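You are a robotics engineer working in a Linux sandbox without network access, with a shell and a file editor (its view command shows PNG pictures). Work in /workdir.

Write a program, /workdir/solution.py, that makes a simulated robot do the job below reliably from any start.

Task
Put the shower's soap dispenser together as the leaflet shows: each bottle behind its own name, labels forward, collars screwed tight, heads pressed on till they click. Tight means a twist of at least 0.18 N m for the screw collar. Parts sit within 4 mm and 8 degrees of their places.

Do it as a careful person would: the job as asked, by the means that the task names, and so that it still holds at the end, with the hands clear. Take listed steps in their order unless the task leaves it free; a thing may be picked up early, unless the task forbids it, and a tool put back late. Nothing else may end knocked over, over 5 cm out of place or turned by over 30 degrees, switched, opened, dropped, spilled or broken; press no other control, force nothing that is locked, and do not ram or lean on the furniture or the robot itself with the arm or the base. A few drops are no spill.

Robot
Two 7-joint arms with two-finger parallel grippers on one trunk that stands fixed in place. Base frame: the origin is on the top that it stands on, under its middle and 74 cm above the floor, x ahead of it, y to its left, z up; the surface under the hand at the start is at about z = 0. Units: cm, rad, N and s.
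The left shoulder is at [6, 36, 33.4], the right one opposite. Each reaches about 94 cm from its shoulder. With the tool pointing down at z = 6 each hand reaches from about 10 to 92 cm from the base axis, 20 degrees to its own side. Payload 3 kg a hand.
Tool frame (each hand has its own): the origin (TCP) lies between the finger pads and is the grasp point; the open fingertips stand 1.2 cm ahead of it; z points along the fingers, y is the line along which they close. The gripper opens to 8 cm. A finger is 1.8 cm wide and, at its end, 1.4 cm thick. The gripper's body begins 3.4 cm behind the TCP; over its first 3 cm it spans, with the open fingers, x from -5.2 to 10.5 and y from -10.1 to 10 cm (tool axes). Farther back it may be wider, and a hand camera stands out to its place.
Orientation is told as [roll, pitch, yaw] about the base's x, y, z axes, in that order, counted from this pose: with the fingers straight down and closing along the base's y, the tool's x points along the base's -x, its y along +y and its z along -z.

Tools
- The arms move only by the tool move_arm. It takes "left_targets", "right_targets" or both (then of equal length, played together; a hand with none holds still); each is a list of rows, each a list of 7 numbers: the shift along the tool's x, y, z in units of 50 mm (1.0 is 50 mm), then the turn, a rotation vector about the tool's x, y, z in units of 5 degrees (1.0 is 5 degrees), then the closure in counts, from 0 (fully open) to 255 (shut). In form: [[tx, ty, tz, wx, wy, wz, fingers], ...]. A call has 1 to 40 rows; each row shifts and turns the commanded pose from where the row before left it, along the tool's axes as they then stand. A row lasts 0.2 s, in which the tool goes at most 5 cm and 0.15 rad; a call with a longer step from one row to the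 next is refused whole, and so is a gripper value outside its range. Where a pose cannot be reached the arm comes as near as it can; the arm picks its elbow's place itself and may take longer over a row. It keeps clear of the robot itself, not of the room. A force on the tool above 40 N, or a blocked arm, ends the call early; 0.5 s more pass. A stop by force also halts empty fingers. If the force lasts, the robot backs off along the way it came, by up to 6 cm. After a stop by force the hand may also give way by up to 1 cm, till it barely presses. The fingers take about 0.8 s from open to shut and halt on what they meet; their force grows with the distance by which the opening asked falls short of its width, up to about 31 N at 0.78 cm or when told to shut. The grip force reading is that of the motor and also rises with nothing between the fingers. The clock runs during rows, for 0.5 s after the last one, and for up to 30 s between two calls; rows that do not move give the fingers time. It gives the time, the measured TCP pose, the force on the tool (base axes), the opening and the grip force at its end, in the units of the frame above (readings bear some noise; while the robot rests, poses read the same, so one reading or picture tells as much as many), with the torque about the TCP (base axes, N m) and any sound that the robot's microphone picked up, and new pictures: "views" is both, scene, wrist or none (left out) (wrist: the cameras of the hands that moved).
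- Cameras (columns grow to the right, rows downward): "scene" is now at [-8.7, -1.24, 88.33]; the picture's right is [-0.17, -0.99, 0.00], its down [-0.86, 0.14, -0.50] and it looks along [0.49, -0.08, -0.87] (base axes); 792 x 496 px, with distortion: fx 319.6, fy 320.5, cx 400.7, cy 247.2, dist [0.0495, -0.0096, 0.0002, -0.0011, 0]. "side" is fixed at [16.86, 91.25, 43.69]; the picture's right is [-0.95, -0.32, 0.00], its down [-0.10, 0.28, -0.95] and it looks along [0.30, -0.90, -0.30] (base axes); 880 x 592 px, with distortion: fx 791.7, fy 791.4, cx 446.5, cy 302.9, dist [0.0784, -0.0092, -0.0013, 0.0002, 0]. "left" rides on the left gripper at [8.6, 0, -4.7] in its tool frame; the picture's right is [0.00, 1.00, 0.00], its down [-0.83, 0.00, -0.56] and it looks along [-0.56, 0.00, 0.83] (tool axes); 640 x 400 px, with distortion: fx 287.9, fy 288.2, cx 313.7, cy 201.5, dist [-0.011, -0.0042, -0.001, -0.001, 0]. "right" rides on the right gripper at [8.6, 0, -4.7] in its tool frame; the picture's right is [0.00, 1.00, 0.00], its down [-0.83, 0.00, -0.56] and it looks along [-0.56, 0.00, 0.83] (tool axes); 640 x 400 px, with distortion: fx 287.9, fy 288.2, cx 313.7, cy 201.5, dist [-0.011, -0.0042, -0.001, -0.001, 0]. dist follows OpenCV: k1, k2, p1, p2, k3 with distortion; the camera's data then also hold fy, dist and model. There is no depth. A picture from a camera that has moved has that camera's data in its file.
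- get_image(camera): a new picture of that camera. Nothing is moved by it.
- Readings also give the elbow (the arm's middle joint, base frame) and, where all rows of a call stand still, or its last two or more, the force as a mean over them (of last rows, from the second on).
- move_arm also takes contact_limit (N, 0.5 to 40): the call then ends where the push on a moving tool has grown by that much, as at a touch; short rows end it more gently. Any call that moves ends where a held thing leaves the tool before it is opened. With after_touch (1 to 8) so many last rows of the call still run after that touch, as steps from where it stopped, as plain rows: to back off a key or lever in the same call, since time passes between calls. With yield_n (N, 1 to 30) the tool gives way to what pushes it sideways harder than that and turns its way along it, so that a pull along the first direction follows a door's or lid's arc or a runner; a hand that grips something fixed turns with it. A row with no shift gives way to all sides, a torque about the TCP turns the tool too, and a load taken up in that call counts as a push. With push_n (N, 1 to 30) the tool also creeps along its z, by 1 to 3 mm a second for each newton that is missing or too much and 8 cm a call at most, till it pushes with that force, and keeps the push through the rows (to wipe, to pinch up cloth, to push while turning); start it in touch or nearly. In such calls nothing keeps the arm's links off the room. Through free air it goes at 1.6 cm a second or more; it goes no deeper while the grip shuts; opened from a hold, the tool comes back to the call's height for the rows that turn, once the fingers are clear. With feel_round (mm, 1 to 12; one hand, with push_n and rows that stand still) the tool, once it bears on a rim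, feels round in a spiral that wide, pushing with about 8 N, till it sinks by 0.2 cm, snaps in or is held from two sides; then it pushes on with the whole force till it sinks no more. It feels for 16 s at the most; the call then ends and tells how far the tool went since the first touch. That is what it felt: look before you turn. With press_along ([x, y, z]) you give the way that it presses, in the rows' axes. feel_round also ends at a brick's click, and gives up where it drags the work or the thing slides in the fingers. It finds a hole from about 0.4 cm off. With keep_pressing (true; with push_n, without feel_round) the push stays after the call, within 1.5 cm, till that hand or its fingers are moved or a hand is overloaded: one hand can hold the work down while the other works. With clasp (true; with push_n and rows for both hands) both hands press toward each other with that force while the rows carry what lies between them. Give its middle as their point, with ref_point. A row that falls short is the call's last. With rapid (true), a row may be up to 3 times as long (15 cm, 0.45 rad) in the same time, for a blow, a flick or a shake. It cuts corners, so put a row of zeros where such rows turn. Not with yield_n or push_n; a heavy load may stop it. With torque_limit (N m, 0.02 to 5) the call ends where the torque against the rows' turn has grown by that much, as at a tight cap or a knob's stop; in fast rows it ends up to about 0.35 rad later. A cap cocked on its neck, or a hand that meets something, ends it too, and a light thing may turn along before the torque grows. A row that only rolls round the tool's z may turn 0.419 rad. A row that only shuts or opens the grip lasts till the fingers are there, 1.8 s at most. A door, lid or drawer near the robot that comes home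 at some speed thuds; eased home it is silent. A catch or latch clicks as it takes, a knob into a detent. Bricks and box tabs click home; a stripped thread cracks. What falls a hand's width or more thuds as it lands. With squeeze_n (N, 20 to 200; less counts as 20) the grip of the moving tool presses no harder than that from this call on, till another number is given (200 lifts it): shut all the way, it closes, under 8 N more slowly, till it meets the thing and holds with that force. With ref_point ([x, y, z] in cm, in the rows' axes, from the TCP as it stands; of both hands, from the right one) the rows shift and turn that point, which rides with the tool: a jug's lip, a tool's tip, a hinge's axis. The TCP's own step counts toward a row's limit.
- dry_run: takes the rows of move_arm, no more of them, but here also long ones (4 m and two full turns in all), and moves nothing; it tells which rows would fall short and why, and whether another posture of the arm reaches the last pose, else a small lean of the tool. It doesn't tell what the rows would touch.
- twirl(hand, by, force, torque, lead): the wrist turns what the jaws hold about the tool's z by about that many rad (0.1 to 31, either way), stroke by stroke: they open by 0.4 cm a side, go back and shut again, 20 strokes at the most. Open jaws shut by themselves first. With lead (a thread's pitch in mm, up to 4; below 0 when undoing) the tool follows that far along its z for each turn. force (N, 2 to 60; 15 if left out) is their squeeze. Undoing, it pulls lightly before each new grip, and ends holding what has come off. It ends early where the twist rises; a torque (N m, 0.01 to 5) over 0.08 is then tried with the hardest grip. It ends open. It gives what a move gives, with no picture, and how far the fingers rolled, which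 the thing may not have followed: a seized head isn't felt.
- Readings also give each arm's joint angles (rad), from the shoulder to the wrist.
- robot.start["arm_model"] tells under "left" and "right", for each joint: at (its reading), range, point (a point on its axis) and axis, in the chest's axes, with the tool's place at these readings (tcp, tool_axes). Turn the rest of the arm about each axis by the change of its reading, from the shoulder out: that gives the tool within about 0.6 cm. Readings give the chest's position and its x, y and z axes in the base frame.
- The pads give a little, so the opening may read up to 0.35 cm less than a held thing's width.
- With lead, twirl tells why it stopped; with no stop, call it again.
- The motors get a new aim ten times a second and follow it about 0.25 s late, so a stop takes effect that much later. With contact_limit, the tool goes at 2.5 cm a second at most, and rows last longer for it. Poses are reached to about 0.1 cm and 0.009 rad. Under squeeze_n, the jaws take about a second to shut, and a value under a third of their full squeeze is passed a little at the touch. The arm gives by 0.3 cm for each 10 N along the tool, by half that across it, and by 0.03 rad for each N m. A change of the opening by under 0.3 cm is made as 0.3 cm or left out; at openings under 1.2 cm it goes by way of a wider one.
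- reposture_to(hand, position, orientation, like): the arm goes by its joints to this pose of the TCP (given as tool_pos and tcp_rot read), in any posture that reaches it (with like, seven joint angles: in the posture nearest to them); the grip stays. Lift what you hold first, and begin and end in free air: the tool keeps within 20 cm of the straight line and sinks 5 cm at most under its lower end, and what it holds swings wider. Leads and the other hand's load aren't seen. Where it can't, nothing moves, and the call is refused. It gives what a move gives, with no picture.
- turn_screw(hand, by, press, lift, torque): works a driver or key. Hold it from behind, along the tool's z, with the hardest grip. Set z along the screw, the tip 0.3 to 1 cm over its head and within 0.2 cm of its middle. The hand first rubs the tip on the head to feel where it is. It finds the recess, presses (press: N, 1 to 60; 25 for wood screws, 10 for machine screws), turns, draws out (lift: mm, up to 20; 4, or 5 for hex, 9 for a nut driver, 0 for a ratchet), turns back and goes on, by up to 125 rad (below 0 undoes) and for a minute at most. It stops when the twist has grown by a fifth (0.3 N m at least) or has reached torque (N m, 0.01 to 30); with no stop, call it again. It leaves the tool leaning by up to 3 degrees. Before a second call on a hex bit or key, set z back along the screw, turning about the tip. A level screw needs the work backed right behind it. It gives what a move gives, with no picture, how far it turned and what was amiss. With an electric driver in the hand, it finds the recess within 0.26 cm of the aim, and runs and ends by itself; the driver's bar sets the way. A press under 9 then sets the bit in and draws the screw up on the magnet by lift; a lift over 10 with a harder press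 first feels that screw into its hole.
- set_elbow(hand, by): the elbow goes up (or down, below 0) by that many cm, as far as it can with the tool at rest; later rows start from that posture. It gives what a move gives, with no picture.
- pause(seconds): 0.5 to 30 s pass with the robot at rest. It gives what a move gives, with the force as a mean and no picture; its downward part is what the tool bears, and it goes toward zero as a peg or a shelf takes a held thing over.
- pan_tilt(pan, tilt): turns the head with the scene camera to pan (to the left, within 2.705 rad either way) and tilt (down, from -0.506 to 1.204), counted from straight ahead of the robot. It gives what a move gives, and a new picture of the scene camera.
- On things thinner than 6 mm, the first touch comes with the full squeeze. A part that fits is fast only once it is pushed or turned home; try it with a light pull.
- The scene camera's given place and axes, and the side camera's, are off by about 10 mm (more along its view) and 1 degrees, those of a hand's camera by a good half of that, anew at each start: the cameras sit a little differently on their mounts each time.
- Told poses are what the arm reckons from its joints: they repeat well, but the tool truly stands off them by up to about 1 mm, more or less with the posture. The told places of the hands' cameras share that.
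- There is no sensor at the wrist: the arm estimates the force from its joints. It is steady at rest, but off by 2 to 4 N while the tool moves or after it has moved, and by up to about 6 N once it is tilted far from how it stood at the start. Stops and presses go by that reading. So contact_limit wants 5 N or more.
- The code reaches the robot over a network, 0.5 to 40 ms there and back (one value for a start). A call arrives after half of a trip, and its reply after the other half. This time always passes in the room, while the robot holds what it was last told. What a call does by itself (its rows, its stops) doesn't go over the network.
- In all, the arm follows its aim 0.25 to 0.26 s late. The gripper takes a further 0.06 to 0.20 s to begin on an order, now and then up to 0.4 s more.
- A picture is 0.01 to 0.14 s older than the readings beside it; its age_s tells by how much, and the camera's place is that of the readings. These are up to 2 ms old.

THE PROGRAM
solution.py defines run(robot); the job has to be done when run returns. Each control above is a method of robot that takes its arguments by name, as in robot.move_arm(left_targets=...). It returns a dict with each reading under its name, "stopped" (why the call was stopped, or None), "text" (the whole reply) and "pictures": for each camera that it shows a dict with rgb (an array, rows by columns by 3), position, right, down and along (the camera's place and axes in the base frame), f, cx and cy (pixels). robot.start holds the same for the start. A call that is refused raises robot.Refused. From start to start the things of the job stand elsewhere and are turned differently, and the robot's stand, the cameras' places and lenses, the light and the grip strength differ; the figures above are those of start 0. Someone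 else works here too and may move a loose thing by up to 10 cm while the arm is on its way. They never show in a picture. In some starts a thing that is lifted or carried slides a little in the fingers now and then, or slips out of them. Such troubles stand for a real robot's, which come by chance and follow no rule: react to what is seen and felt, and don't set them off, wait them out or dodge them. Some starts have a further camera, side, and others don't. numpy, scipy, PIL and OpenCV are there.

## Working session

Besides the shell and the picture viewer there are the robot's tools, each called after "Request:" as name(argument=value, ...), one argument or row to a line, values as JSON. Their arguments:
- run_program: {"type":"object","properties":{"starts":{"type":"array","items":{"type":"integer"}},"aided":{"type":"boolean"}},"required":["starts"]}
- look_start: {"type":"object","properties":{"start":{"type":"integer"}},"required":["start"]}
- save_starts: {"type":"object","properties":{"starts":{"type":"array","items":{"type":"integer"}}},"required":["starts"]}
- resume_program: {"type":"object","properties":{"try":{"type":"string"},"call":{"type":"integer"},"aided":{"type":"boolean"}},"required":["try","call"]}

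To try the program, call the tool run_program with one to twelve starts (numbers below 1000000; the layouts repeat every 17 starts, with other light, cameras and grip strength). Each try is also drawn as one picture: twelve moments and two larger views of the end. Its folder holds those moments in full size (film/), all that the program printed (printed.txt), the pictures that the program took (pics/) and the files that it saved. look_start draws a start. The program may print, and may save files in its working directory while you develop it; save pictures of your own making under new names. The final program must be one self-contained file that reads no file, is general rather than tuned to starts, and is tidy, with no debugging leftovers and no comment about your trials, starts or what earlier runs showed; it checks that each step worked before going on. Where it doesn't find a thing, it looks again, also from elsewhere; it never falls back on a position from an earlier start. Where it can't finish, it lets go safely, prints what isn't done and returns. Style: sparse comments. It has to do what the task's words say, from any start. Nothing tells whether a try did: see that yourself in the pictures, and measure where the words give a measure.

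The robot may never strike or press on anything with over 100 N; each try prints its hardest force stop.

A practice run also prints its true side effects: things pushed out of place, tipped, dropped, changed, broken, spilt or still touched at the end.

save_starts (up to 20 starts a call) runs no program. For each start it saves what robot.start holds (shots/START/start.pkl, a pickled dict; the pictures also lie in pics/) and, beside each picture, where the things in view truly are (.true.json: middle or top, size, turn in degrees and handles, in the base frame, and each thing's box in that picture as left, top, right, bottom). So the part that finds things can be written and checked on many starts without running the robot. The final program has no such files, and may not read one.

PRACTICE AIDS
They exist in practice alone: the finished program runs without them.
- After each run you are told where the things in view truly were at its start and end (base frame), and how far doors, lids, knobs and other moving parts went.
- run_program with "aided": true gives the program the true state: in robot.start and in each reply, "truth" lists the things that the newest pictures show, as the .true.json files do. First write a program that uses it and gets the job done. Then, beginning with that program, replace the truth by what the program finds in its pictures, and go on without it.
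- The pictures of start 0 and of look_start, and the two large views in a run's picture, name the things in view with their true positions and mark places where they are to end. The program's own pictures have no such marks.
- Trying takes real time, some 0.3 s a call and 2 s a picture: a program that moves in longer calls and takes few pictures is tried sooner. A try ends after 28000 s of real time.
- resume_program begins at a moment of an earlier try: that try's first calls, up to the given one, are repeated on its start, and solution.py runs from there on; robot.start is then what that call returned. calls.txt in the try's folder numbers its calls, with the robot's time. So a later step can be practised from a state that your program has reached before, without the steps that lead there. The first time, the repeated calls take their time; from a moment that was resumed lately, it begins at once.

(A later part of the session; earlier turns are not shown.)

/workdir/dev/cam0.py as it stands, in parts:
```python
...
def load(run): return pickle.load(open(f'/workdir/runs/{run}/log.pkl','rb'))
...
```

View /workdir/v/a.png

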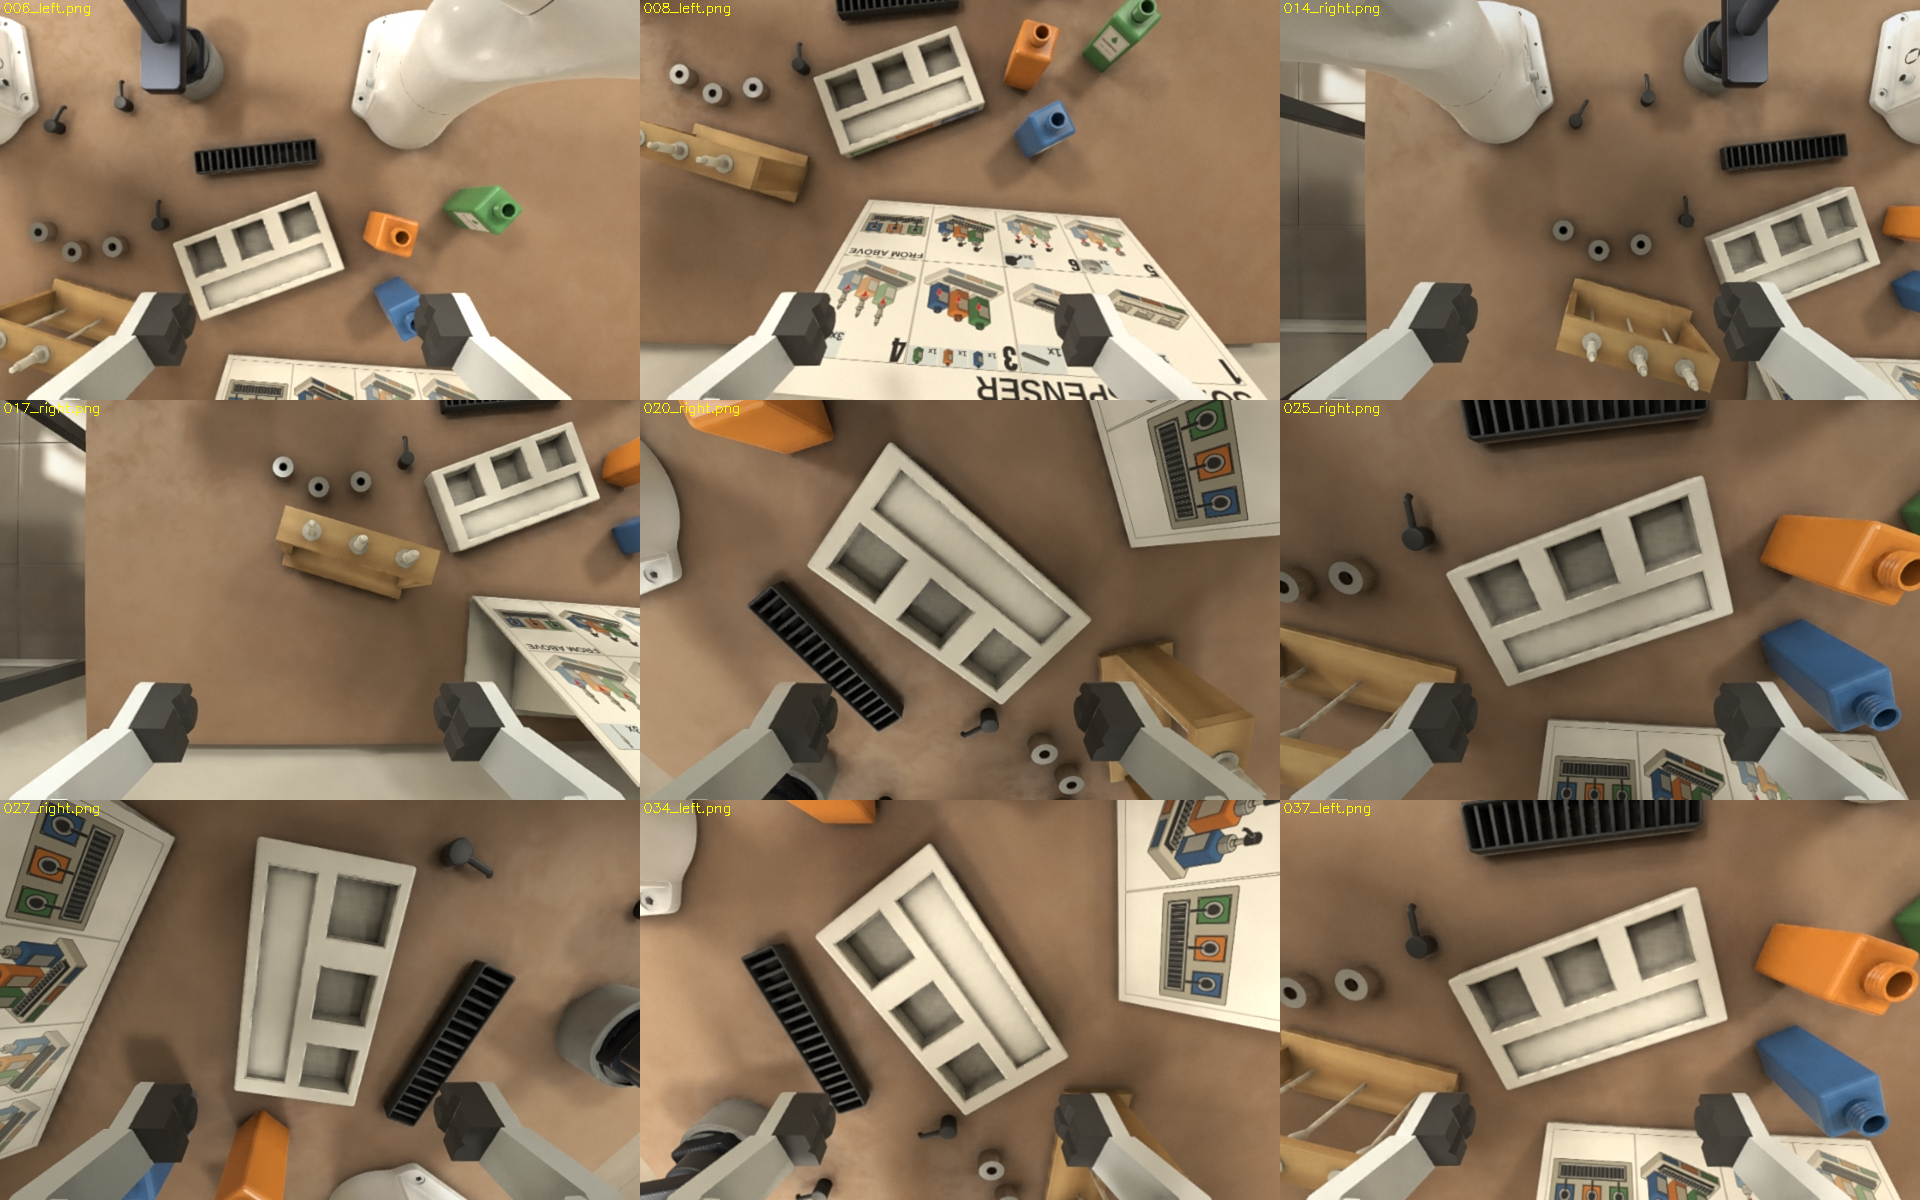

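Request:
run_program(
  starts=[17,19,20,21,22,23,24,25,26,27,28,29],
  aided=true,
)

```text
start 17: the program ran to its end; ended at 65 s after 32 calls; force stops 0; side effects: none; picture: runs/010_start17/film.png
truly, at the start (base frame, cm): dispenser caddy middle [42.0, -4.3, 1.8], turned -81.0 degrees; drip tray middle [23.5, -9.1, 1.1], turned -56.0 degrees; green dispenser bottle middle [40.4, 29.0, 6.1], turned 90.0 degrees; dip pump middle [54.7, -25.4, 8.8], turned -110.0 degrees; orange dispenser bottle middle [30.8, 24.3, 6.1], turned -74.0 degrees; dip pump middle [52.6, -31.0, 8.8], turned -110.0 degrees; blue dispenser bottle middle [46.9, 15.7, 6.1], turned -105.0 degrees; dip pump middle [50.5, -36.6, 8.8], turned -110.0 degrees; screw collar middle [35.5, -23.5, 1.0], turned 98.0 degrees; pump head middle [23.3, -24.6, 1.1], turned -113.0 degrees; screw collar middle [35.1, -29.9, 1.0], turned 73.0 degrees; pump head middle [34.6, -36.5, 1.1], turned -100.0 degrees; screw collar middle [41.5, -40.3, 1.0], turned 88.0 degrees; pump head middle [25.3, -38.2, 1.1], turned -62.0 degrees; pump stand middle [52.6, -31.0, 6.1], turned -110.0 degrees; leaflet middle [68.0, 25.6, 13.3], turned -88.0 degrees
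truly, at the end (base frame, cm): dispenser caddy middle [42.0, -4.3, 1.8], turned -81.0 degrees; drip tray middle [23.5, -9.1, 1.1], turned -56.0 degrees; green dispenser bottle middle [40.4, 29.0, 6.1], turned 90.0 degrees; dip pump middle [54.7, -25.4, 8.8], turned -110.0 degrees; orange dispenser bottle middle [30.8, 24.3, 6.1], turned -74.0 degrees; dip pump middle [52.6, -31.0, 8.8], turned -110.0 degrees; blue dispenser bottle middle [46.9, 15.7, 6.1], turned -105.0 degrees; dip pump middle [50.5, -36.6, 8.8], turned -110.0 degrees; screw collar middle [35.5, -23.5, 1.0], turned 98.0 degrees; pump head middle [23.3, -24.6, 1.1], turned -113.0 degrees; screw collar middle [35.1, -29.9, 1.0], turned 73.0 degrees; pump head middle [34.6, -36.5, 1.1], turned -100.0 degrees; screw collar middle [41.5, -40.3, 1.0], turned 88.0 degrees; pump head middle [25.3, -38.2, 1.1], turned -62.0 degrees; pump stand middle [52.6, -31.0, 6.1], turned -110.0 degrees; leaflet middle [68.0, 25.6, 13.3], turned -88.0 degrees

start 19: the program ran to its end; ended at 60 s after 31 calls; force stops 0; side effects: none; picture: runs/010_start19/film.png
truly, at the start (base frame, cm): dispenser caddy middle [46.0, -17.8, 1.8], turned 177.0 degrees; drip tray middle [19.0, -18.7, 1.1], turned 26.0 degrees; green dispenser bottle middle [44.7, 18.5, 6.1], turned -61.0 degrees; dip pump middle [46.0, -40.2, 8.8], turned -81.0 degrees; orange dispenser bottle middle [27.0, -3.0, 6.1], turned 32.0 degrees; dip pump middle [47.0, -46.2, 8.8], turned -81.0 degrees; blue dispenser bottle middle [31.5, 11.8, 6.1], turned 172.0 degrees; dip pump middle [47.9, -52.1, 8.8], turned -81.0 degrees; screw collar middle [33.1, -32.2, 1.0], turned 90.0 degrees; pump head middle [22.9, -33.6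, 1.1], turned -64.0 degrees; screw collar middle [39.0, -31.5, 1.0], turned 75.0 degrees; pump head middle [25.9, -41.4, 1.1], turned 91.0 degrees; screw collar middle [34.0, -49.9, 1.0], turned 81.0 degrees; pump head middle [33.5, -43.4, 1.1], turned -72.0 degrees; leaflet middle [62.8, 15.9, 13.3], turned -100.0 degrees; pump stand middle [47.0, -46.2, 6.1], turned -81.0 degrees
truly, at the end (base frame, cm): dispenser caddy middle [46.0, -17.8, 1.8], turned 177.0 degrees; drip tray middle [19.0, -18.7, 1.1], turned 26.0 degrees; green dispenser bottle middle [44.7, 18.5, 6.1], turned -61.0 degrees; dip pump middle [46.0, -40.2, 8.8], turned -81.0 degrees; orange dispenser bottle middle [27.0, -3.0, 6.1], turned 32.0 degrees; dip pump middle [47.0, -46.2, 8.8], turned -81.0 degrees; blue dispenser bottle middle [31.5, 11.8, 6.1], turned 172.0 degrees; dip pump middle [47.9, -52.1, 8.8], turned -81.0 degrees; screw collar middle [33.1, -32.2, 1.0], turned 90.0 degrees; pump head middle [22.9, -33.6, 1.1], turned -64.0 degrees; screw collar middle [39.0, -31.5, 1.0], turned 75.0 degrees; pump head middle [25.9, -41.4, 1.1], turned 91.0 degrees; screw collar middle [34.0, -49.9, 1.0], turned 81.0 degrees; pump head middle [33.5, -43.4, 1.1], turned -72.0 degrees; pump stand middle [47.0, -46.2, 6.1], turned -81.0 degrees; leaflet middle [62.8, 15.9, 13.3], turned -100.0 degrees

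start 20: the program ran to its end; ended at 65 s after 32 calls; force stops 0; side effects: none; picture: runs/010_start20/film.png
truly, at the start (base frame, cm): dispenser caddy middle [44.6, 0.2, 1.8], turned -9.0 degrees; drip tray middle [15.7, 8.3, 1.1], turned -133.0 degrees; green dispenser bottle middle [38.8, 35.8, 6.1], turned -146.0 degrees; dip pump middle [41.1, -13.8, 8.8], turned -90.0 degrees; orange dispenser bottle middle [31.1, 25.2, 6.1], turned -65.0 degrees; dip pump middle [41.1, -19.8, 8.8], turned -90.0 degrees; blue dispenser bottle middle [42.4, 23.7, 6.1], turned -84.0 degrees; dip pump middle [41.1, -25.8, 8.8], turned -90.0 degrees; screw collar middle [26.8, -3.7, 1.0], turned 87.0 degrees; pump head middle [16.8, -4.8, 1.1], turned -70.0 degrees; screw collar middle [27.0, -11.4, 1.0], turned 87.0 degrees; pump head middle [13.5, -13.5, 1.1], turned -105.0 degrees; screw collar middle [28.8, -24.9, 1.0], turned 61.0 degrees; pump head middle [11.7, -18.2, 1.1], turned -87.0 degrees; leaflet middle [60.3, 35.9, 13.3], turned -82.0 degrees; pump stand middle [41.1, -19.8, 6.1], turned -90.0 degrees
truly, at the end (base frame, cm): dispenser caddy middle [44.6, 0.2, 1.8], turned -9.0 degrees; drip tray middle [15.7, 8.3, 1.1], turned -133.0 degrees; green dispenser bottle middle [38.8, 35.8, 6.1], turned -146.0 degrees; dip pump middle [41.1, -13.8, 8.8], turned -90.0 degrees; orange dispenser bottle middle [31.1, 25.2, 6.1], turned -65.0 degrees; dip pump middle [41.1, -19.8, 8.8], turned -90.0 degrees; blue dispenser bottle middle [42.4, 23.7, 6.1], turned -84.0 degrees; dip pump middle [41.1, -25.8, 8.8], turned -90.0 degrees; screw collar middle [26.8, -3.7, 1.0], turned 87.0 degrees; pump head middle [16.8, -4.8, 1.1], turned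 -70.0 degrees; screw collar middle [27.0, -11.4, 1.0], turned 87.0 degrees; pump head middle [13.5, -13.5, 1.1], turned -105.0 degrees; screw collar middle [28.8, -24.9, 1.0], turned 61.0 degrees; pump head middle [11.7, -18.2, 1.1], turned -87.0 degrees; pump stand middle [41.1, -19.8, 6.1], turned -90.0 degrees; leaflet middle [60.3, 35.9, 13.3], turned -82.0 degrees

start 21: the program ran to its end; ended at 68 s after 33 calls; force stops 0; side effects: none; picture: runs/010_start21/film.png
truly, at the start (base frame, cm): dispenser caddy middle [39.5, -15.0, 1.8], turned -90.0 degrees; drip tray middle [25.7, -17.1, 1.1], turned 86.0 degrees; green dispenser bottle middle [44.6, 14.6, 6.1], turned 123.0 degrees; dip pump middle [50.2, -35.8, 8.8], turned -95.0 degrees; orange dispenser bottle middle [36.4, 14.7, 6.1], turned -99.0 degrees; dip pump middle [49.7, -41.8, 8.8], turned -95.0 degrees; blue dispenser bottle middle [31.9, 5.4, 6.1], turned -58.0 degrees; dip pump middle [49.2, -47.8, 8.8], turned -95.0 degrees; screw collar middle [32.8, -31.9, 1.0], turned -3.0 degrees; pump head middle [21.5, -31.6, 1.1], turned -119.0 degrees; screw collar middle [40.7, -37.2, 1.0], turned 98.0 degrees; pump head middle [26.5, -37.4, 1.1], turned -73.0 degrees; screw collar middle [38.5, -44.1, 1.0], turned 94.0 degrees; pump head middle [26.7, -47.0, 1.1], turned -93.0 degrees; leaflet middle [64.4, 1.1, 13.3], turned -100.0 degrees; pump stand middle [49.7, -41.8, 6.1], turned -95.0 degrees
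truly, at the end (base frame, cm): dispenser caddy middle [39.5, -15.0, 1.8], turned -90.0 degrees; drip tray middle [25.7, -17.1, 1.1], turned 86.0 degrees; green dispenser bottle middle [44.6, 14.6, 6.1], turned 123.0 degrees; dip pump middle [50.2, -35.8, 8.8], turned -95.0 degrees; orange dispenser bottle middle [36.4, 14.7, 6.1], turned -99.0 degrees; dip pump middle [49.7, -41.8, 8.8], turned -95.0 degrees; blue dispenser bottle middle [31.9, 5.4, 6.1], turned -58.0 degrees; dip pump middle [49.2, -47.8, 8.8], turned -95.0 degrees; screw collar middle [32.8, -31.9, 1.0], turned -3.0 degrees; pump head middle [21.5, -31.6, 1.1], turned -119.0 degrees; screw collar middle [40.7, -37.2, 1.0], turned 98.0 degrees; pump head middle [26.5, -37.4, 1.1], turned -73.0 degrees; screw collar middle [38.5, -44.1, 1.0], turned 94.0 degrees; pump head middle [26.7, -47.0, 1.1], turned -93.0 degrees; pump stand middle [49.7, -41.8, 6.1], turned -95.0 degrees; leaflet middle [64.4, 1.1, 13.3], turned -100.0 degrees

start 22: the program ran to its end; ended at 66 s after 33 calls; force stops 0; side effects: none; picture: runs/010_start22/film.png
truly, at the start (base frame, cm): dispenser caddy middle [44.9, -17.0, 1.8], turned -176.0 degrees; drip tray middle [26.8, -4.5, 1.1], turned 173.0 degrees; green dispenser bottle middle [40.4, 25.9, 6.1], turned -100.0 degrees; dip pump middle [43.0, -35.3, 8.8], turned -79.0 degrees; orange dispenser bottle middle [22.8, 7.3, 6.1], turned -112.0 degrees; dip pump middle [44.2, -41.2, 8.8], turned -79.0 degrees; blue dispenser bottle middle [33.2, 15.5, 6.1], turned -134.0 degrees; dip pump middle [45.4, -47.1, 8.8], turned -79.0 degrees; screw collar middle [27.1, -18.4, 1.0], turned 115.0 degrees; pump head middle [17.4, -21.5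, 1.1], turned -83.0 degrees; screw collar middle [34.3, -33.2, 1.0], turned 106.0 degrees; pump head middle [21.0, -26.6, 1.1], turned -113.0 degrees; screw collar middle [32.4, -43.1, 1.0], turned 82.0 degrees; pump head middle [25.2, -42.7, 1.1], turned -97.0 degrees; pump stand middle [44.2, -41.2, 6.1], turned -79.0 degrees; leaflet middle [66.3, 17.6, 13.3], turned -82.0 degrees
truly, at the end (base frame, cm): dispenser caddy middle [44.9, -17.0, 1.8], turned -176.0 degrees; drip tray middle [26.8, -4.5, 1.1], turned 173.0 degrees; green dispenser bottle middle [40.4, 25.9, 6.1], turned -100.0 degrees; dip pump middle [43.0, -35.3, 8.8], turned -79.0 degrees; orange dispenser bottle middle [22.8, 7.3, 6.1], turned -112.0 degrees; dip pump middle [44.2, -41.2, 8.8], turned -79.0 degrees; blue dispenser bottle middle [33.2, 15.5, 6.1], turned -134.0 degrees; dip pump middle [45.4, -47.1, 8.8], turned -79.0 degrees; screw collar middle [27.1, -18.4, 1.0], turned 115.0 degrees; pump head middle [17.4, -21.5, 1.1], turned -83.0 degrees; screw collar middle [34.3, -33.2, 1.0], turned 106.0 degrees; pump head middle [21.0, -26.6, 1.1], turned -113.0 degrees; screw collar middle [32.4, -43.1, 1.0], turned 82.0 degrees; pump head middle [25.2, -42.7, 1.1], turned -97.0 degrees; pump stand middle [44.2, -41.2, 6.1], turned -79.0 degrees; leaflet middle [66.3, 17.6, 13.3], turned -82.0 degrees

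start 23: the program ran to its end; ended at 69 s after 33 calls; force stops 0; side effects: none; picture: runs/010_start23/film.png
truly, at the start (base frame, cm): dispenser caddy middle [47.1, -8.7, 1.8], turned -91.0 degrees; drip tray middle [27.8, -12.8, 1.1], turned -115.0 degrees; green dispenser bottle middle [49.0, 17.8, 6.1], turned 107.0 degrees; dip pump middle [45.4, -33.4, 8.8], turned -60.0 degrees; orange dispenser bottle middle [27.1, 12.4, 6.1], turned -88.0 degrees; dip pump middle [48.3, -38.6, 8.8], turned -60.0 degrees; blue dispenser bottle middle [33.5, 4.7, 6.1], turned 173.0 degrees; dip pump middle [51.3, -43.8, 8.8], turned -60.0 degrees; screw collar middle [32.3, -28.5, 1.0], turned 94.0 degrees; pump head middle [22.0, -25.8, 1.1], turned -87.0 degrees; screw collar middle [34.9, -36.7, 1.0], turned 78.0 degrees; pump head middle [25.2, -30.8, 1.1], turned -63.0 degrees; screw collar middle [33.2, -45.4, 1.0], turned 109.0 degrees; pump head middle [26.7, -41.5, 1.1], turned -105.0 degrees; pump stand middle [48.3, -38.6, 6.1], turned -60.0 degrees; leaflet middle [69.1, 12.9, 13.3], turned -93.0 degrees
truly, at the end (base frame, cm): dispenser caddy middle [47.1, -8.7, 1.8], turned -91.0 degrees; drip tray middle [27.8, -12.8, 1.1], turned -115.0 degrees; green dispenser bottle middle [49.0, 17.8, 6.1], turned 107.0 degrees; dip pump middle [45.4, -33.4, 8.8], turned -60.0 degrees; orange dispenser bottle middle [27.1, 12.4, 6.1], turned -88.0 degrees; dip pump middle [48.3, -38.6, 8.8], turned -60.0 degrees; blue dispenser bottle middle [33.5, 4.7, 6.1], turned 173.0 degrees; dip pump middle [51.3, -43.8, 8.8], turned -60.0 degrees; screw collar middle [32.3, -28.5, 1.0], turned 94.0 degrees; pump head middle [22.0, -25.8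, 1.1], turned -87.0 degrees; screw collar middle [34.9, -36.7, 1.0], turned 78.0 degrees; pump head middle [25.2, -30.8, 1.1], turned -63.0 degrees; screw collar middle [33.2, -45.4, 1.0], turned 109.0 degrees; pump head middle [26.7, -41.5, 1.1], turned -105.0 degrees; pump stand middle [48.3, -38.6, 6.1], turned -60.0 degrees; leaflet middle [69.1, 12.9, 13.3], turned -93.0 degrees

start 24: the program ran to its end; ended at 67 s after 33 calls; force stops 0; side effects: none; picture: runs/010_start24/film.png
truly, at the start (base frame, cm): dispenser caddy middle [39.0, 9.7, 1.8], turned 127.0 degrees; drip tray middle [18.8, 11.5, 1.1], turned -84.0 degrees; green dispenser bottle middle [49.6, 43.1, 6.1], turned -100.0 degrees; dip pump middle [44.6, -10.3, 8.8], turned -73.0 degrees; orange dispenser bottle middle [26.0, 28.9, 6.1], turned -138.0 degrees; dip pump middle [46.4, -16.0, 8.8], turned -73.0 degrees; blue dispenser bottle middle [50.7, 33.4, 6.1], turned -139.0 degrees; dip pump middle [48.2, -21.8, 8.8], turned -73.0 degrees; screw collar middle [35.0, -8.0, 1.0], turned 85.0 degrees; pump head middle [15.9, -3.2, 1.1], turned -90.0 degrees; screw collar middle [35.6, -15.8, 1.0], turned -38.0 degrees; pump head middle [28.5, -15.5, 1.1], turned -61.0 degrees; screw collar middle [34.2, -24.6, 1.0], turned 28.0 degrees; pump head middle [13.7, -9.3, 1.1], turned -61.0 degrees; leaflet middle [67.7, 39.1, 13.3], turned -94.0 degrees; pump stand middle [46.4, -16.0, 6.1], turned -73.0 degrees
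truly, at the end (base frame, cm): dispenser caddy middle [39.0, 9.7, 1.8], turned 127.0 degrees; drip tray middle [18.8, 11.5, 1.1], turned -84.0 degrees; green dispenser bottle middle [49.6, 43.1, 6.1], turned -100.0 degrees; dip pump middle [44.6, -10.3, 8.8], turned -73.0 degrees; orange dispenser bottle middle [26.0, 28.9, 6.1], turned -138.0 degrees; dip pump middle [46.4, -16.0, 8.8], turned -73.0 degrees; blue dispenser bottle middle [50.7, 33.4, 6.1], turned -139.0 degrees; dip pump middle [48.2, -21.8, 8.8], turned -73.0 degrees; screw collar middle [35.0, -8.0, 1.0], turned 85.0 degrees; pump head middle [15.9, -3.2, 1.1], turned -90.0 degrees; screw collar middle [35.6, -15.8, 1.0], turned -38.0 degrees; pump head middle [28.5, -15.5, 1.1], turned -61.0 degrees; screw collar middle [34.2, -24.6, 1.0], turned 28.0 degrees; pump head middle [13.7, -9.3, 1.1], turned -61.0 degrees; pump stand middle [46.4, -16.0, 6.1], turned -73.0 degrees; leaflet middle [67.7, 39.1, 13.3], turned -94.0 degrees

start 25: the program ran to its end; ended at 67 s after 33 calls; force stops 0; side effects: none; picture: runs/010_start25/film.png
truly, at the start (base frame, cm): dispenser caddy middle [40.5, 0.8, 1.8], turned -65.0 degrees; drip tray middle [18.3, 12.4, 1.1], turned -95.0 degrees; green dispenser bottle middle [37.8, 20.5, 6.1], turned -85.0 degrees; dip pump middle [50.2, -23.1, 8.8], turned -73.0 degrees; orange dispenser bottle middle [32.5, 30.1, 6.1], turned -102.0 degrees; dip pump middle [51.9, -28.8, 8.8], turned -73.0 degrees; blue dispenser bottle middle [45.7, 26.0, 6.1], turned -15.0 degrees; dip pump middle [53.7, -34.6, 8.8], turned -73.0 degrees; screw collar middle [35.5, -21.2, 1.0], turned 101.0 degrees; pump head middle [16.6, -11.5, 1.1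], turned -126.0 degrees; screw collar middle [40.1, -31.5, 1.0], turned 82.0 degrees; pump head middle [24.2, -23.4, 1.1], turned -72.0 degrees; screw collar middle [33.3, -28.7, 1.0], turned 104.0 degrees; pump head middle [24.1, -29.4, 1.1], turned -109.0 degrees; leaflet middle [65.5, 33.4, 13.3], turned -87.0 degrees; pump stand middle [51.9, -28.8, 6.1], turned -73.0 degrees
truly, at the end (base frame, cm): dispenser caddy middle [40.5, 0.8, 1.8], turned -65.0 degrees; drip tray middle [18.3, 12.4, 1.1], turned -95.0 degrees; green dispenser bottle middle [37.8, 20.5, 6.1], turned -85.0 degrees; dip pump middle [50.2, -23.1, 8.8], turned -73.0 degrees; orange dispenser bottle middle [32.5, 30.1, 6.1], turned -102.0 degrees; dip pump middle [51.9, -28.8, 8.8], turned -73.0 degrees; blue dispenser bottle middle [45.7, 26.0, 6.1], turned -15.0 degrees; dip pump middle [53.7, -34.6, 8.8], turned -73.0 degrees; screw collar middle [35.5, -21.2, 1.0], turned 101.0 degrees; pump head middle [16.6, -11.5, 1.1], turned -126.0 degrees; screw collar middle [40.1, -31.5, 1.0], turned 82.0 degrees; pump head middle [24.2, -23.4, 1.1], turned -72.0 degrees; screw collar middle [33.3, -28.7, 1.0], turned 104.0 degrees; pump head middle [24.1, -29.4, 1.1], turned -109.0 degrees; pump stand middle [51.9, -28.8, 6.1], turned -73.0 degrees

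start 26: the program ran to its end; ended at 68 s after 32 calls; force stops 0; side effects: none; picture: runs/010_start26/film.png
truly, at the start (base frame, cm): dispenser caddy middle [54.9, 3.4, 1.8], turned -6.0 degrees; drip tray middle [29.6, 15.7, 1.1], turned -67.0 degrees; green dispenser bottle middle [44.2, 41.0, 6.1], turned 52.0 degrees; dip pump middle [44.5, -11.7, 8.8], turned -80.0 degrees; orange dispenser bottle middle [25.7, 30.1, 6.1], turned -99.0 degrees; dip pump middle [45.5, -17.6, 8.8], turned -80.0 degrees; blue dispenser bottle middle [47.9, 22.4, 6.1], turned 172.0 degrees; dip pump middle [46.5, -23.5, 8.8], turned -80.0 degrees; screw collar middle [35.3, -2.8, 1.0], turned 98.0 degrees; pump head middle [25.7, -1.4, 1.1], turned -56.0 degrees; screw collar middle [35.1, -13.0, 1.0], turned 72.0 degrees; pump head middle [20.6, -12.6, 1.1], turned 168.0 degrees; screw collar middle [35.4, -24.9, 1.0], turned 55.0 degrees; pump head middle [16.3, -21.3, 1.1], turned 54.0 degrees; leaflet middle [65.3, 40.8, 13.3], turned -85.0 degrees; pump stand middle [45.5, -17.6, 6.1], turned -80.0 degrees
truly, at the end (base frame, cm): dispenser caddy middle [54.9, 3.4, 1.8], turned -6.0 degrees; drip tray middle [29.6, 15.7, 1.1], turned -67.0 degrees; green dispenser bottle middle [44.2, 41.0, 6.1], turned 52.0 degrees; dip pump middle [44.5, -11.7, 8.8], turned -80.0 degrees; orange dispenser bottle middle [25.7, 30.1, 6.1], turned -99.0 degrees; dip pump middle [45.5, -17.6, 8.8], turned -80.0 degrees; blue dispenser bottle middle [47.9, 22.4, 6.1], turned 172.0 degrees; dip pump middle [46.5, -23.5, 8.8], turned -80.0 degrees; screw collar middle [35.3, -2.8, 1.0], turned 98.0 degrees; pump head middle [25.7, -1.4, 1.1], turned -56.0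 degrees; screw collar middle [35.1, -13.0, 1.0], turned 72.0 degrees; pump head middle [20.6, -12.6, 1.1], turned 168.0 degrees; screw collar middle [35.4, -24.9, 1.0], turned 55.0 degrees; pump head middle [16.3, -21.3, 1.1], turned 54.0 degrees; pump stand middle [45.5, -17.6, 6.1], turned -80.0 degrees; leaflet middle [65.3, 40.8, 13.3], turned -85.0 degrees

start 27: the program ran to its end; ended at 67 s after 33 calls; force stops 0; side effects: none; picture: runs/010_start27/film.png
truly, at the start (base frame, cm): dispenser caddy middle [39.7, 1.5, 1.8], turned -175.0 degrees; drip tray middle [28.0, -14.6, 1.1], turned 179.0 degrees; green dispenser bottle middle [39.6, 24.1, 6.1], turned -122.0 degrees; dip pump middle [50.7, -23.6, 8.8], turned -88.0 degrees; orange dispenser bottle middle [17.8, 8.1, 6.1], turned -138.0 degrees; dip pump middle [51.0, -29.6, 8.8], turned -88.0 degrees; blue dispenser bottle middle [30.6, 13.9, 6.1], turned 126.0 degrees; dip pump middle [51.2, -35.6, 8.8], turned -88.0 degrees; screw collar middle [40.4, -26.0, 1.0], turned -82.0 degrees; pump head middle [20.7, -24.0, 1.1], turned -62.0 degrees; screw collar middle [31.6, -25.5, 1.0], turned -95.0 degrees; pump head middle [13.4, -24.0, 1.1], turned -77.0 degrees; screw collar middle [34.0, -36.4, 1.0], turned 121.0 degrees; pump head middle [26.1, -38.8, 1.1], turned -89.0 degrees; leaflet middle [67.5, 19.5, 13.3], turned -100.0 degrees; pump stand middle [51.0, -29.6, 6.1], turned -88.0 degrees
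truly, at the end (base frame, cm): dispenser caddy middle [39.7, 1.5, 1.8], turned -175.0 degrees; drip tray middle [28.0, -14.6, 1.1], turned 179.0 degrees; green dispenser bottle middle [39.6, 24.1, 6.1], turned -122.0 degrees; dip pump middle [50.7, -23.6, 8.8], turned -88.0 degrees; orange dispenser bottle middle [17.8, 8.1, 6.1], turned -138.0 degrees; dip pump middle [51.0, -29.6, 8.8], turned -88.0 degrees; blue dispenser bottle middle [30.6, 13.9, 6.1], turned 126.0 degrees; dip pump middle [51.2, -35.6, 8.8], turned -88.0 degrees; screw collar middle [40.4, -26.0, 1.0], turned -82.0 degrees; pump head middle [20.7, -24.0, 1.1], turned -62.0 degrees; screw collar middle [31.6, -25.5, 1.0], turned -95.0 degrees; pump head middle [13.4, -24.0, 1.1], turned -77.0 degrees; screw collar middle [34.0, -36.4, 1.0], turned 121.0 degrees; pump head middle [26.1, -38.8, 1.1], turned -89.0 degrees; pump stand middle [51.0, -29.6, 6.1], turned -88.0 degrees; leaflet middle [67.5, 19.5, 13.3], turned -100.0 degrees

start 28: the program ran to its end; ended at 61 s after 31 calls; force stops 0; side effects: none; picture: runs/010_start28/film.png
truly, at the start (base frame, cm): dispenser caddy middle [58.9, -14.2, 1.8], turned 179.0 degrees; drip tray middle [24.0, -9.6, 1.1], turned -127.0 degrees; green dispenser bottle middle [44.9, 18.8, 6.1], turned -10.0 degrees; dip pump middle [47.5, -31.3, 8.8], turned -93.0 degrees; orange dispenser bottle middle [33.2, 7.7, 6.1], turned -35.0 degrees; dip pump middle [47.2, -37.3, 8.8], turned -93.0 degrees; blue dispenser bottle middle [51.2, -1.4, 6.1], turned -60.0 degrees; dip pump middle [47.0, -43.3, 8.8], turned -93.0 degrees; screw collar middle [33.4, -25.5, 1.0], turned 102.0 degrees; pump head middle [20.3, -23.3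, 1.1], turned -117.0 degrees; screw collar middle [37.9, -35.3, 1.0], turned 167.0 degrees; pump head middle [12.9, -23.1, 1.1], turned -115.0 degrees; screw collar middle [39.0, -44.6, 1.0], turned 91.0 degrees; pump head middle [23.2, -39.6, 1.1], turned -150.0 degrees; pump stand middle [47.2, -37.3, 6.1], turned -93.0 degrees; leaflet middle [62.1, 25.7, 13.3], turned -86.0 degrees
truly, at the end (base frame, cm): dispenser caddy middle [58.9, -14.2, 1.8], turned 179.0 degrees; drip tray middle [24.0, -9.6, 1.1], turned -127.0 degrees; green dispenser bottle middle [44.9, 18.8, 6.1], turned -10.0 degrees; dip pump middle [47.5, -31.3, 8.8], turned -93.0 degrees; orange dispenser bottle middle [33.2, 7.7, 6.1], turned -35.0 degrees; dip pump middle [47.2, -37.3, 8.8], turned -93.0 degrees; blue dispenser bottle middle [51.2, -1.4, 6.1], turned -60.0 degrees; dip pump middle [47.0, -43.3, 8.8], turned -93.0 degrees; screw collar middle [33.4, -25.5, 1.0], turned 102.0 degrees; pump head middle [20.3, -23.3, 1.1], turned -117.0 degrees; screw collar middle [37.9, -35.3, 1.0], turned 167.0 degrees; pump head middle [12.9, -23.1, 1.1], turned -115.0 degrees; screw collar middle [39.0, -44.6, 1.0], turned 91.0 degrees; pump head middle [23.2, -39.6, 1.1], turned -150.0 degrees; pump stand middle [47.2, -37.3, 6.1], turned -93.0 degrees; leaflet middle [62.1, 25.7, 13.3], turned -86.0 degrees

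start 29: the program ran to its end; ended at 66 s after 32 calls; force stops 0; side effects: none; picture: runs/010_start29/film.png
truly, at the start (base frame, cm): dispenser caddy middle [33.4, 7.7, 1.8], turned 178.0 degrees; drip tray middle [14.8, -17.4, 1.1], turned -69.0 degrees; green dispenser bottle middle [45.5, 39.9, 6.1], turned -152.0 degrees; dip pump middle [51.8, -6.1, 8.8], turned -80.0 degrees; orange dispenser bottle middle [20.5, 33.0, 6.1], turned 77.0 degrees; dip pump middle [52.9, -12.0, 8.8], turned -80.0 degrees; blue dispenser bottle middle [32.9, 35.0, 6.1], turned 178.0 degrees; dip pump middle [54.0, -17.9, 8.8], turned -80.0 degrees; screw collar middle [37.8, -7.6, 1.0], turned -172.0 degrees; pump head middle [28.8, -5.8, 1.1], turned -90.0 degrees; screw collar middle [36.2, -14.4, 1.0], turned 62.0 degrees; pump head middle [27.0, -12.6, 1.1], turned -63.0 degrees; screw collar middle [43.1, -23.4, 1.0], turned 128.0 degrees; pump head middle [31.3, -26.3, 1.1], turned -114.0 degrees; leaflet middle [67.7, 26.4, 13.3], turned -86.0 degrees; pump stand middle [52.9, -12.0, 6.1], turned -80.0 degrees
truly, at the end (base frame, cm): dispenser caddy middle [33.4, 7.7, 1.8], turned 178.0 degrees; drip tray middle [14.8, -17.4, 1.1], turned -69.0 degrees; green dispenser bottle middle [45.5, 39.9, 6.1], turned -152.0 degrees; dip pump middle [51.8, -6.1, 8.8], turned -80.0 degrees; orange dispenser bottle middle [20.5, 33.0, 6.1], turned 77.0 degrees; dip pump middle [52.9, -12.0, 8.8], turned -80.0 degrees; blue dispenser bottle middle [32.9, 35.0, 6.1], turned 178.0 degrees; dip pump middle [54.0, -17.9, 8.8], turned -80.0 degrees; screw collar middle [37.8, -7.6, 1.0], turned -172.0 degrees; pump head middle [28.8, -5.8, 1.1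], turned -90.0 degrees; screw collar middle [36.2, -14.4, 1.0], turned 62.0 degrees; pump head middle [27.0, -12.6, 1.1], turned -63.0 degrees; screw collar middle [43.1, -23.4, 1.0], turned 128.0 degrees; pump head middle [31.3, -26.3, 1.1], turned -114.0 degrees; pump stand middle [52.9, -12.0, 6.1], turned -80.0 degrees; leaflet middle [67.7, 26.4, 13.3], turned -86.0 degrees
```

```bash
cd /workdir && cat > /tmp/a.py <<'E'
import pickle,cv2,numpy as np
ims=[]
for run in ('005','006'):
    L=pickle.load(open(f'/workdir/runs/{run}_start0/log.pkl','rb'))
    for i,(t,h,r,st) in enumerate(L):
        im=r['pictures'][h]['rgb'][...,::-1].copy();cv2.putText(im,f'{run} {i} z={st[h+"_tool_pos"][2]}',(4,16),0,.6,(0,255,255),2);ims.append(im)
sel=[ims[i] for i in (2,3,7,9,12,13,14,15,24,25,27,28)]
cv2.imwrite('/workdir/v/a.png',np.vstack([np.hstack(sel[i:i+3]) for i in range(0,12,3)]))
E
python /tmp/a.py
```

```text
(no output)
```

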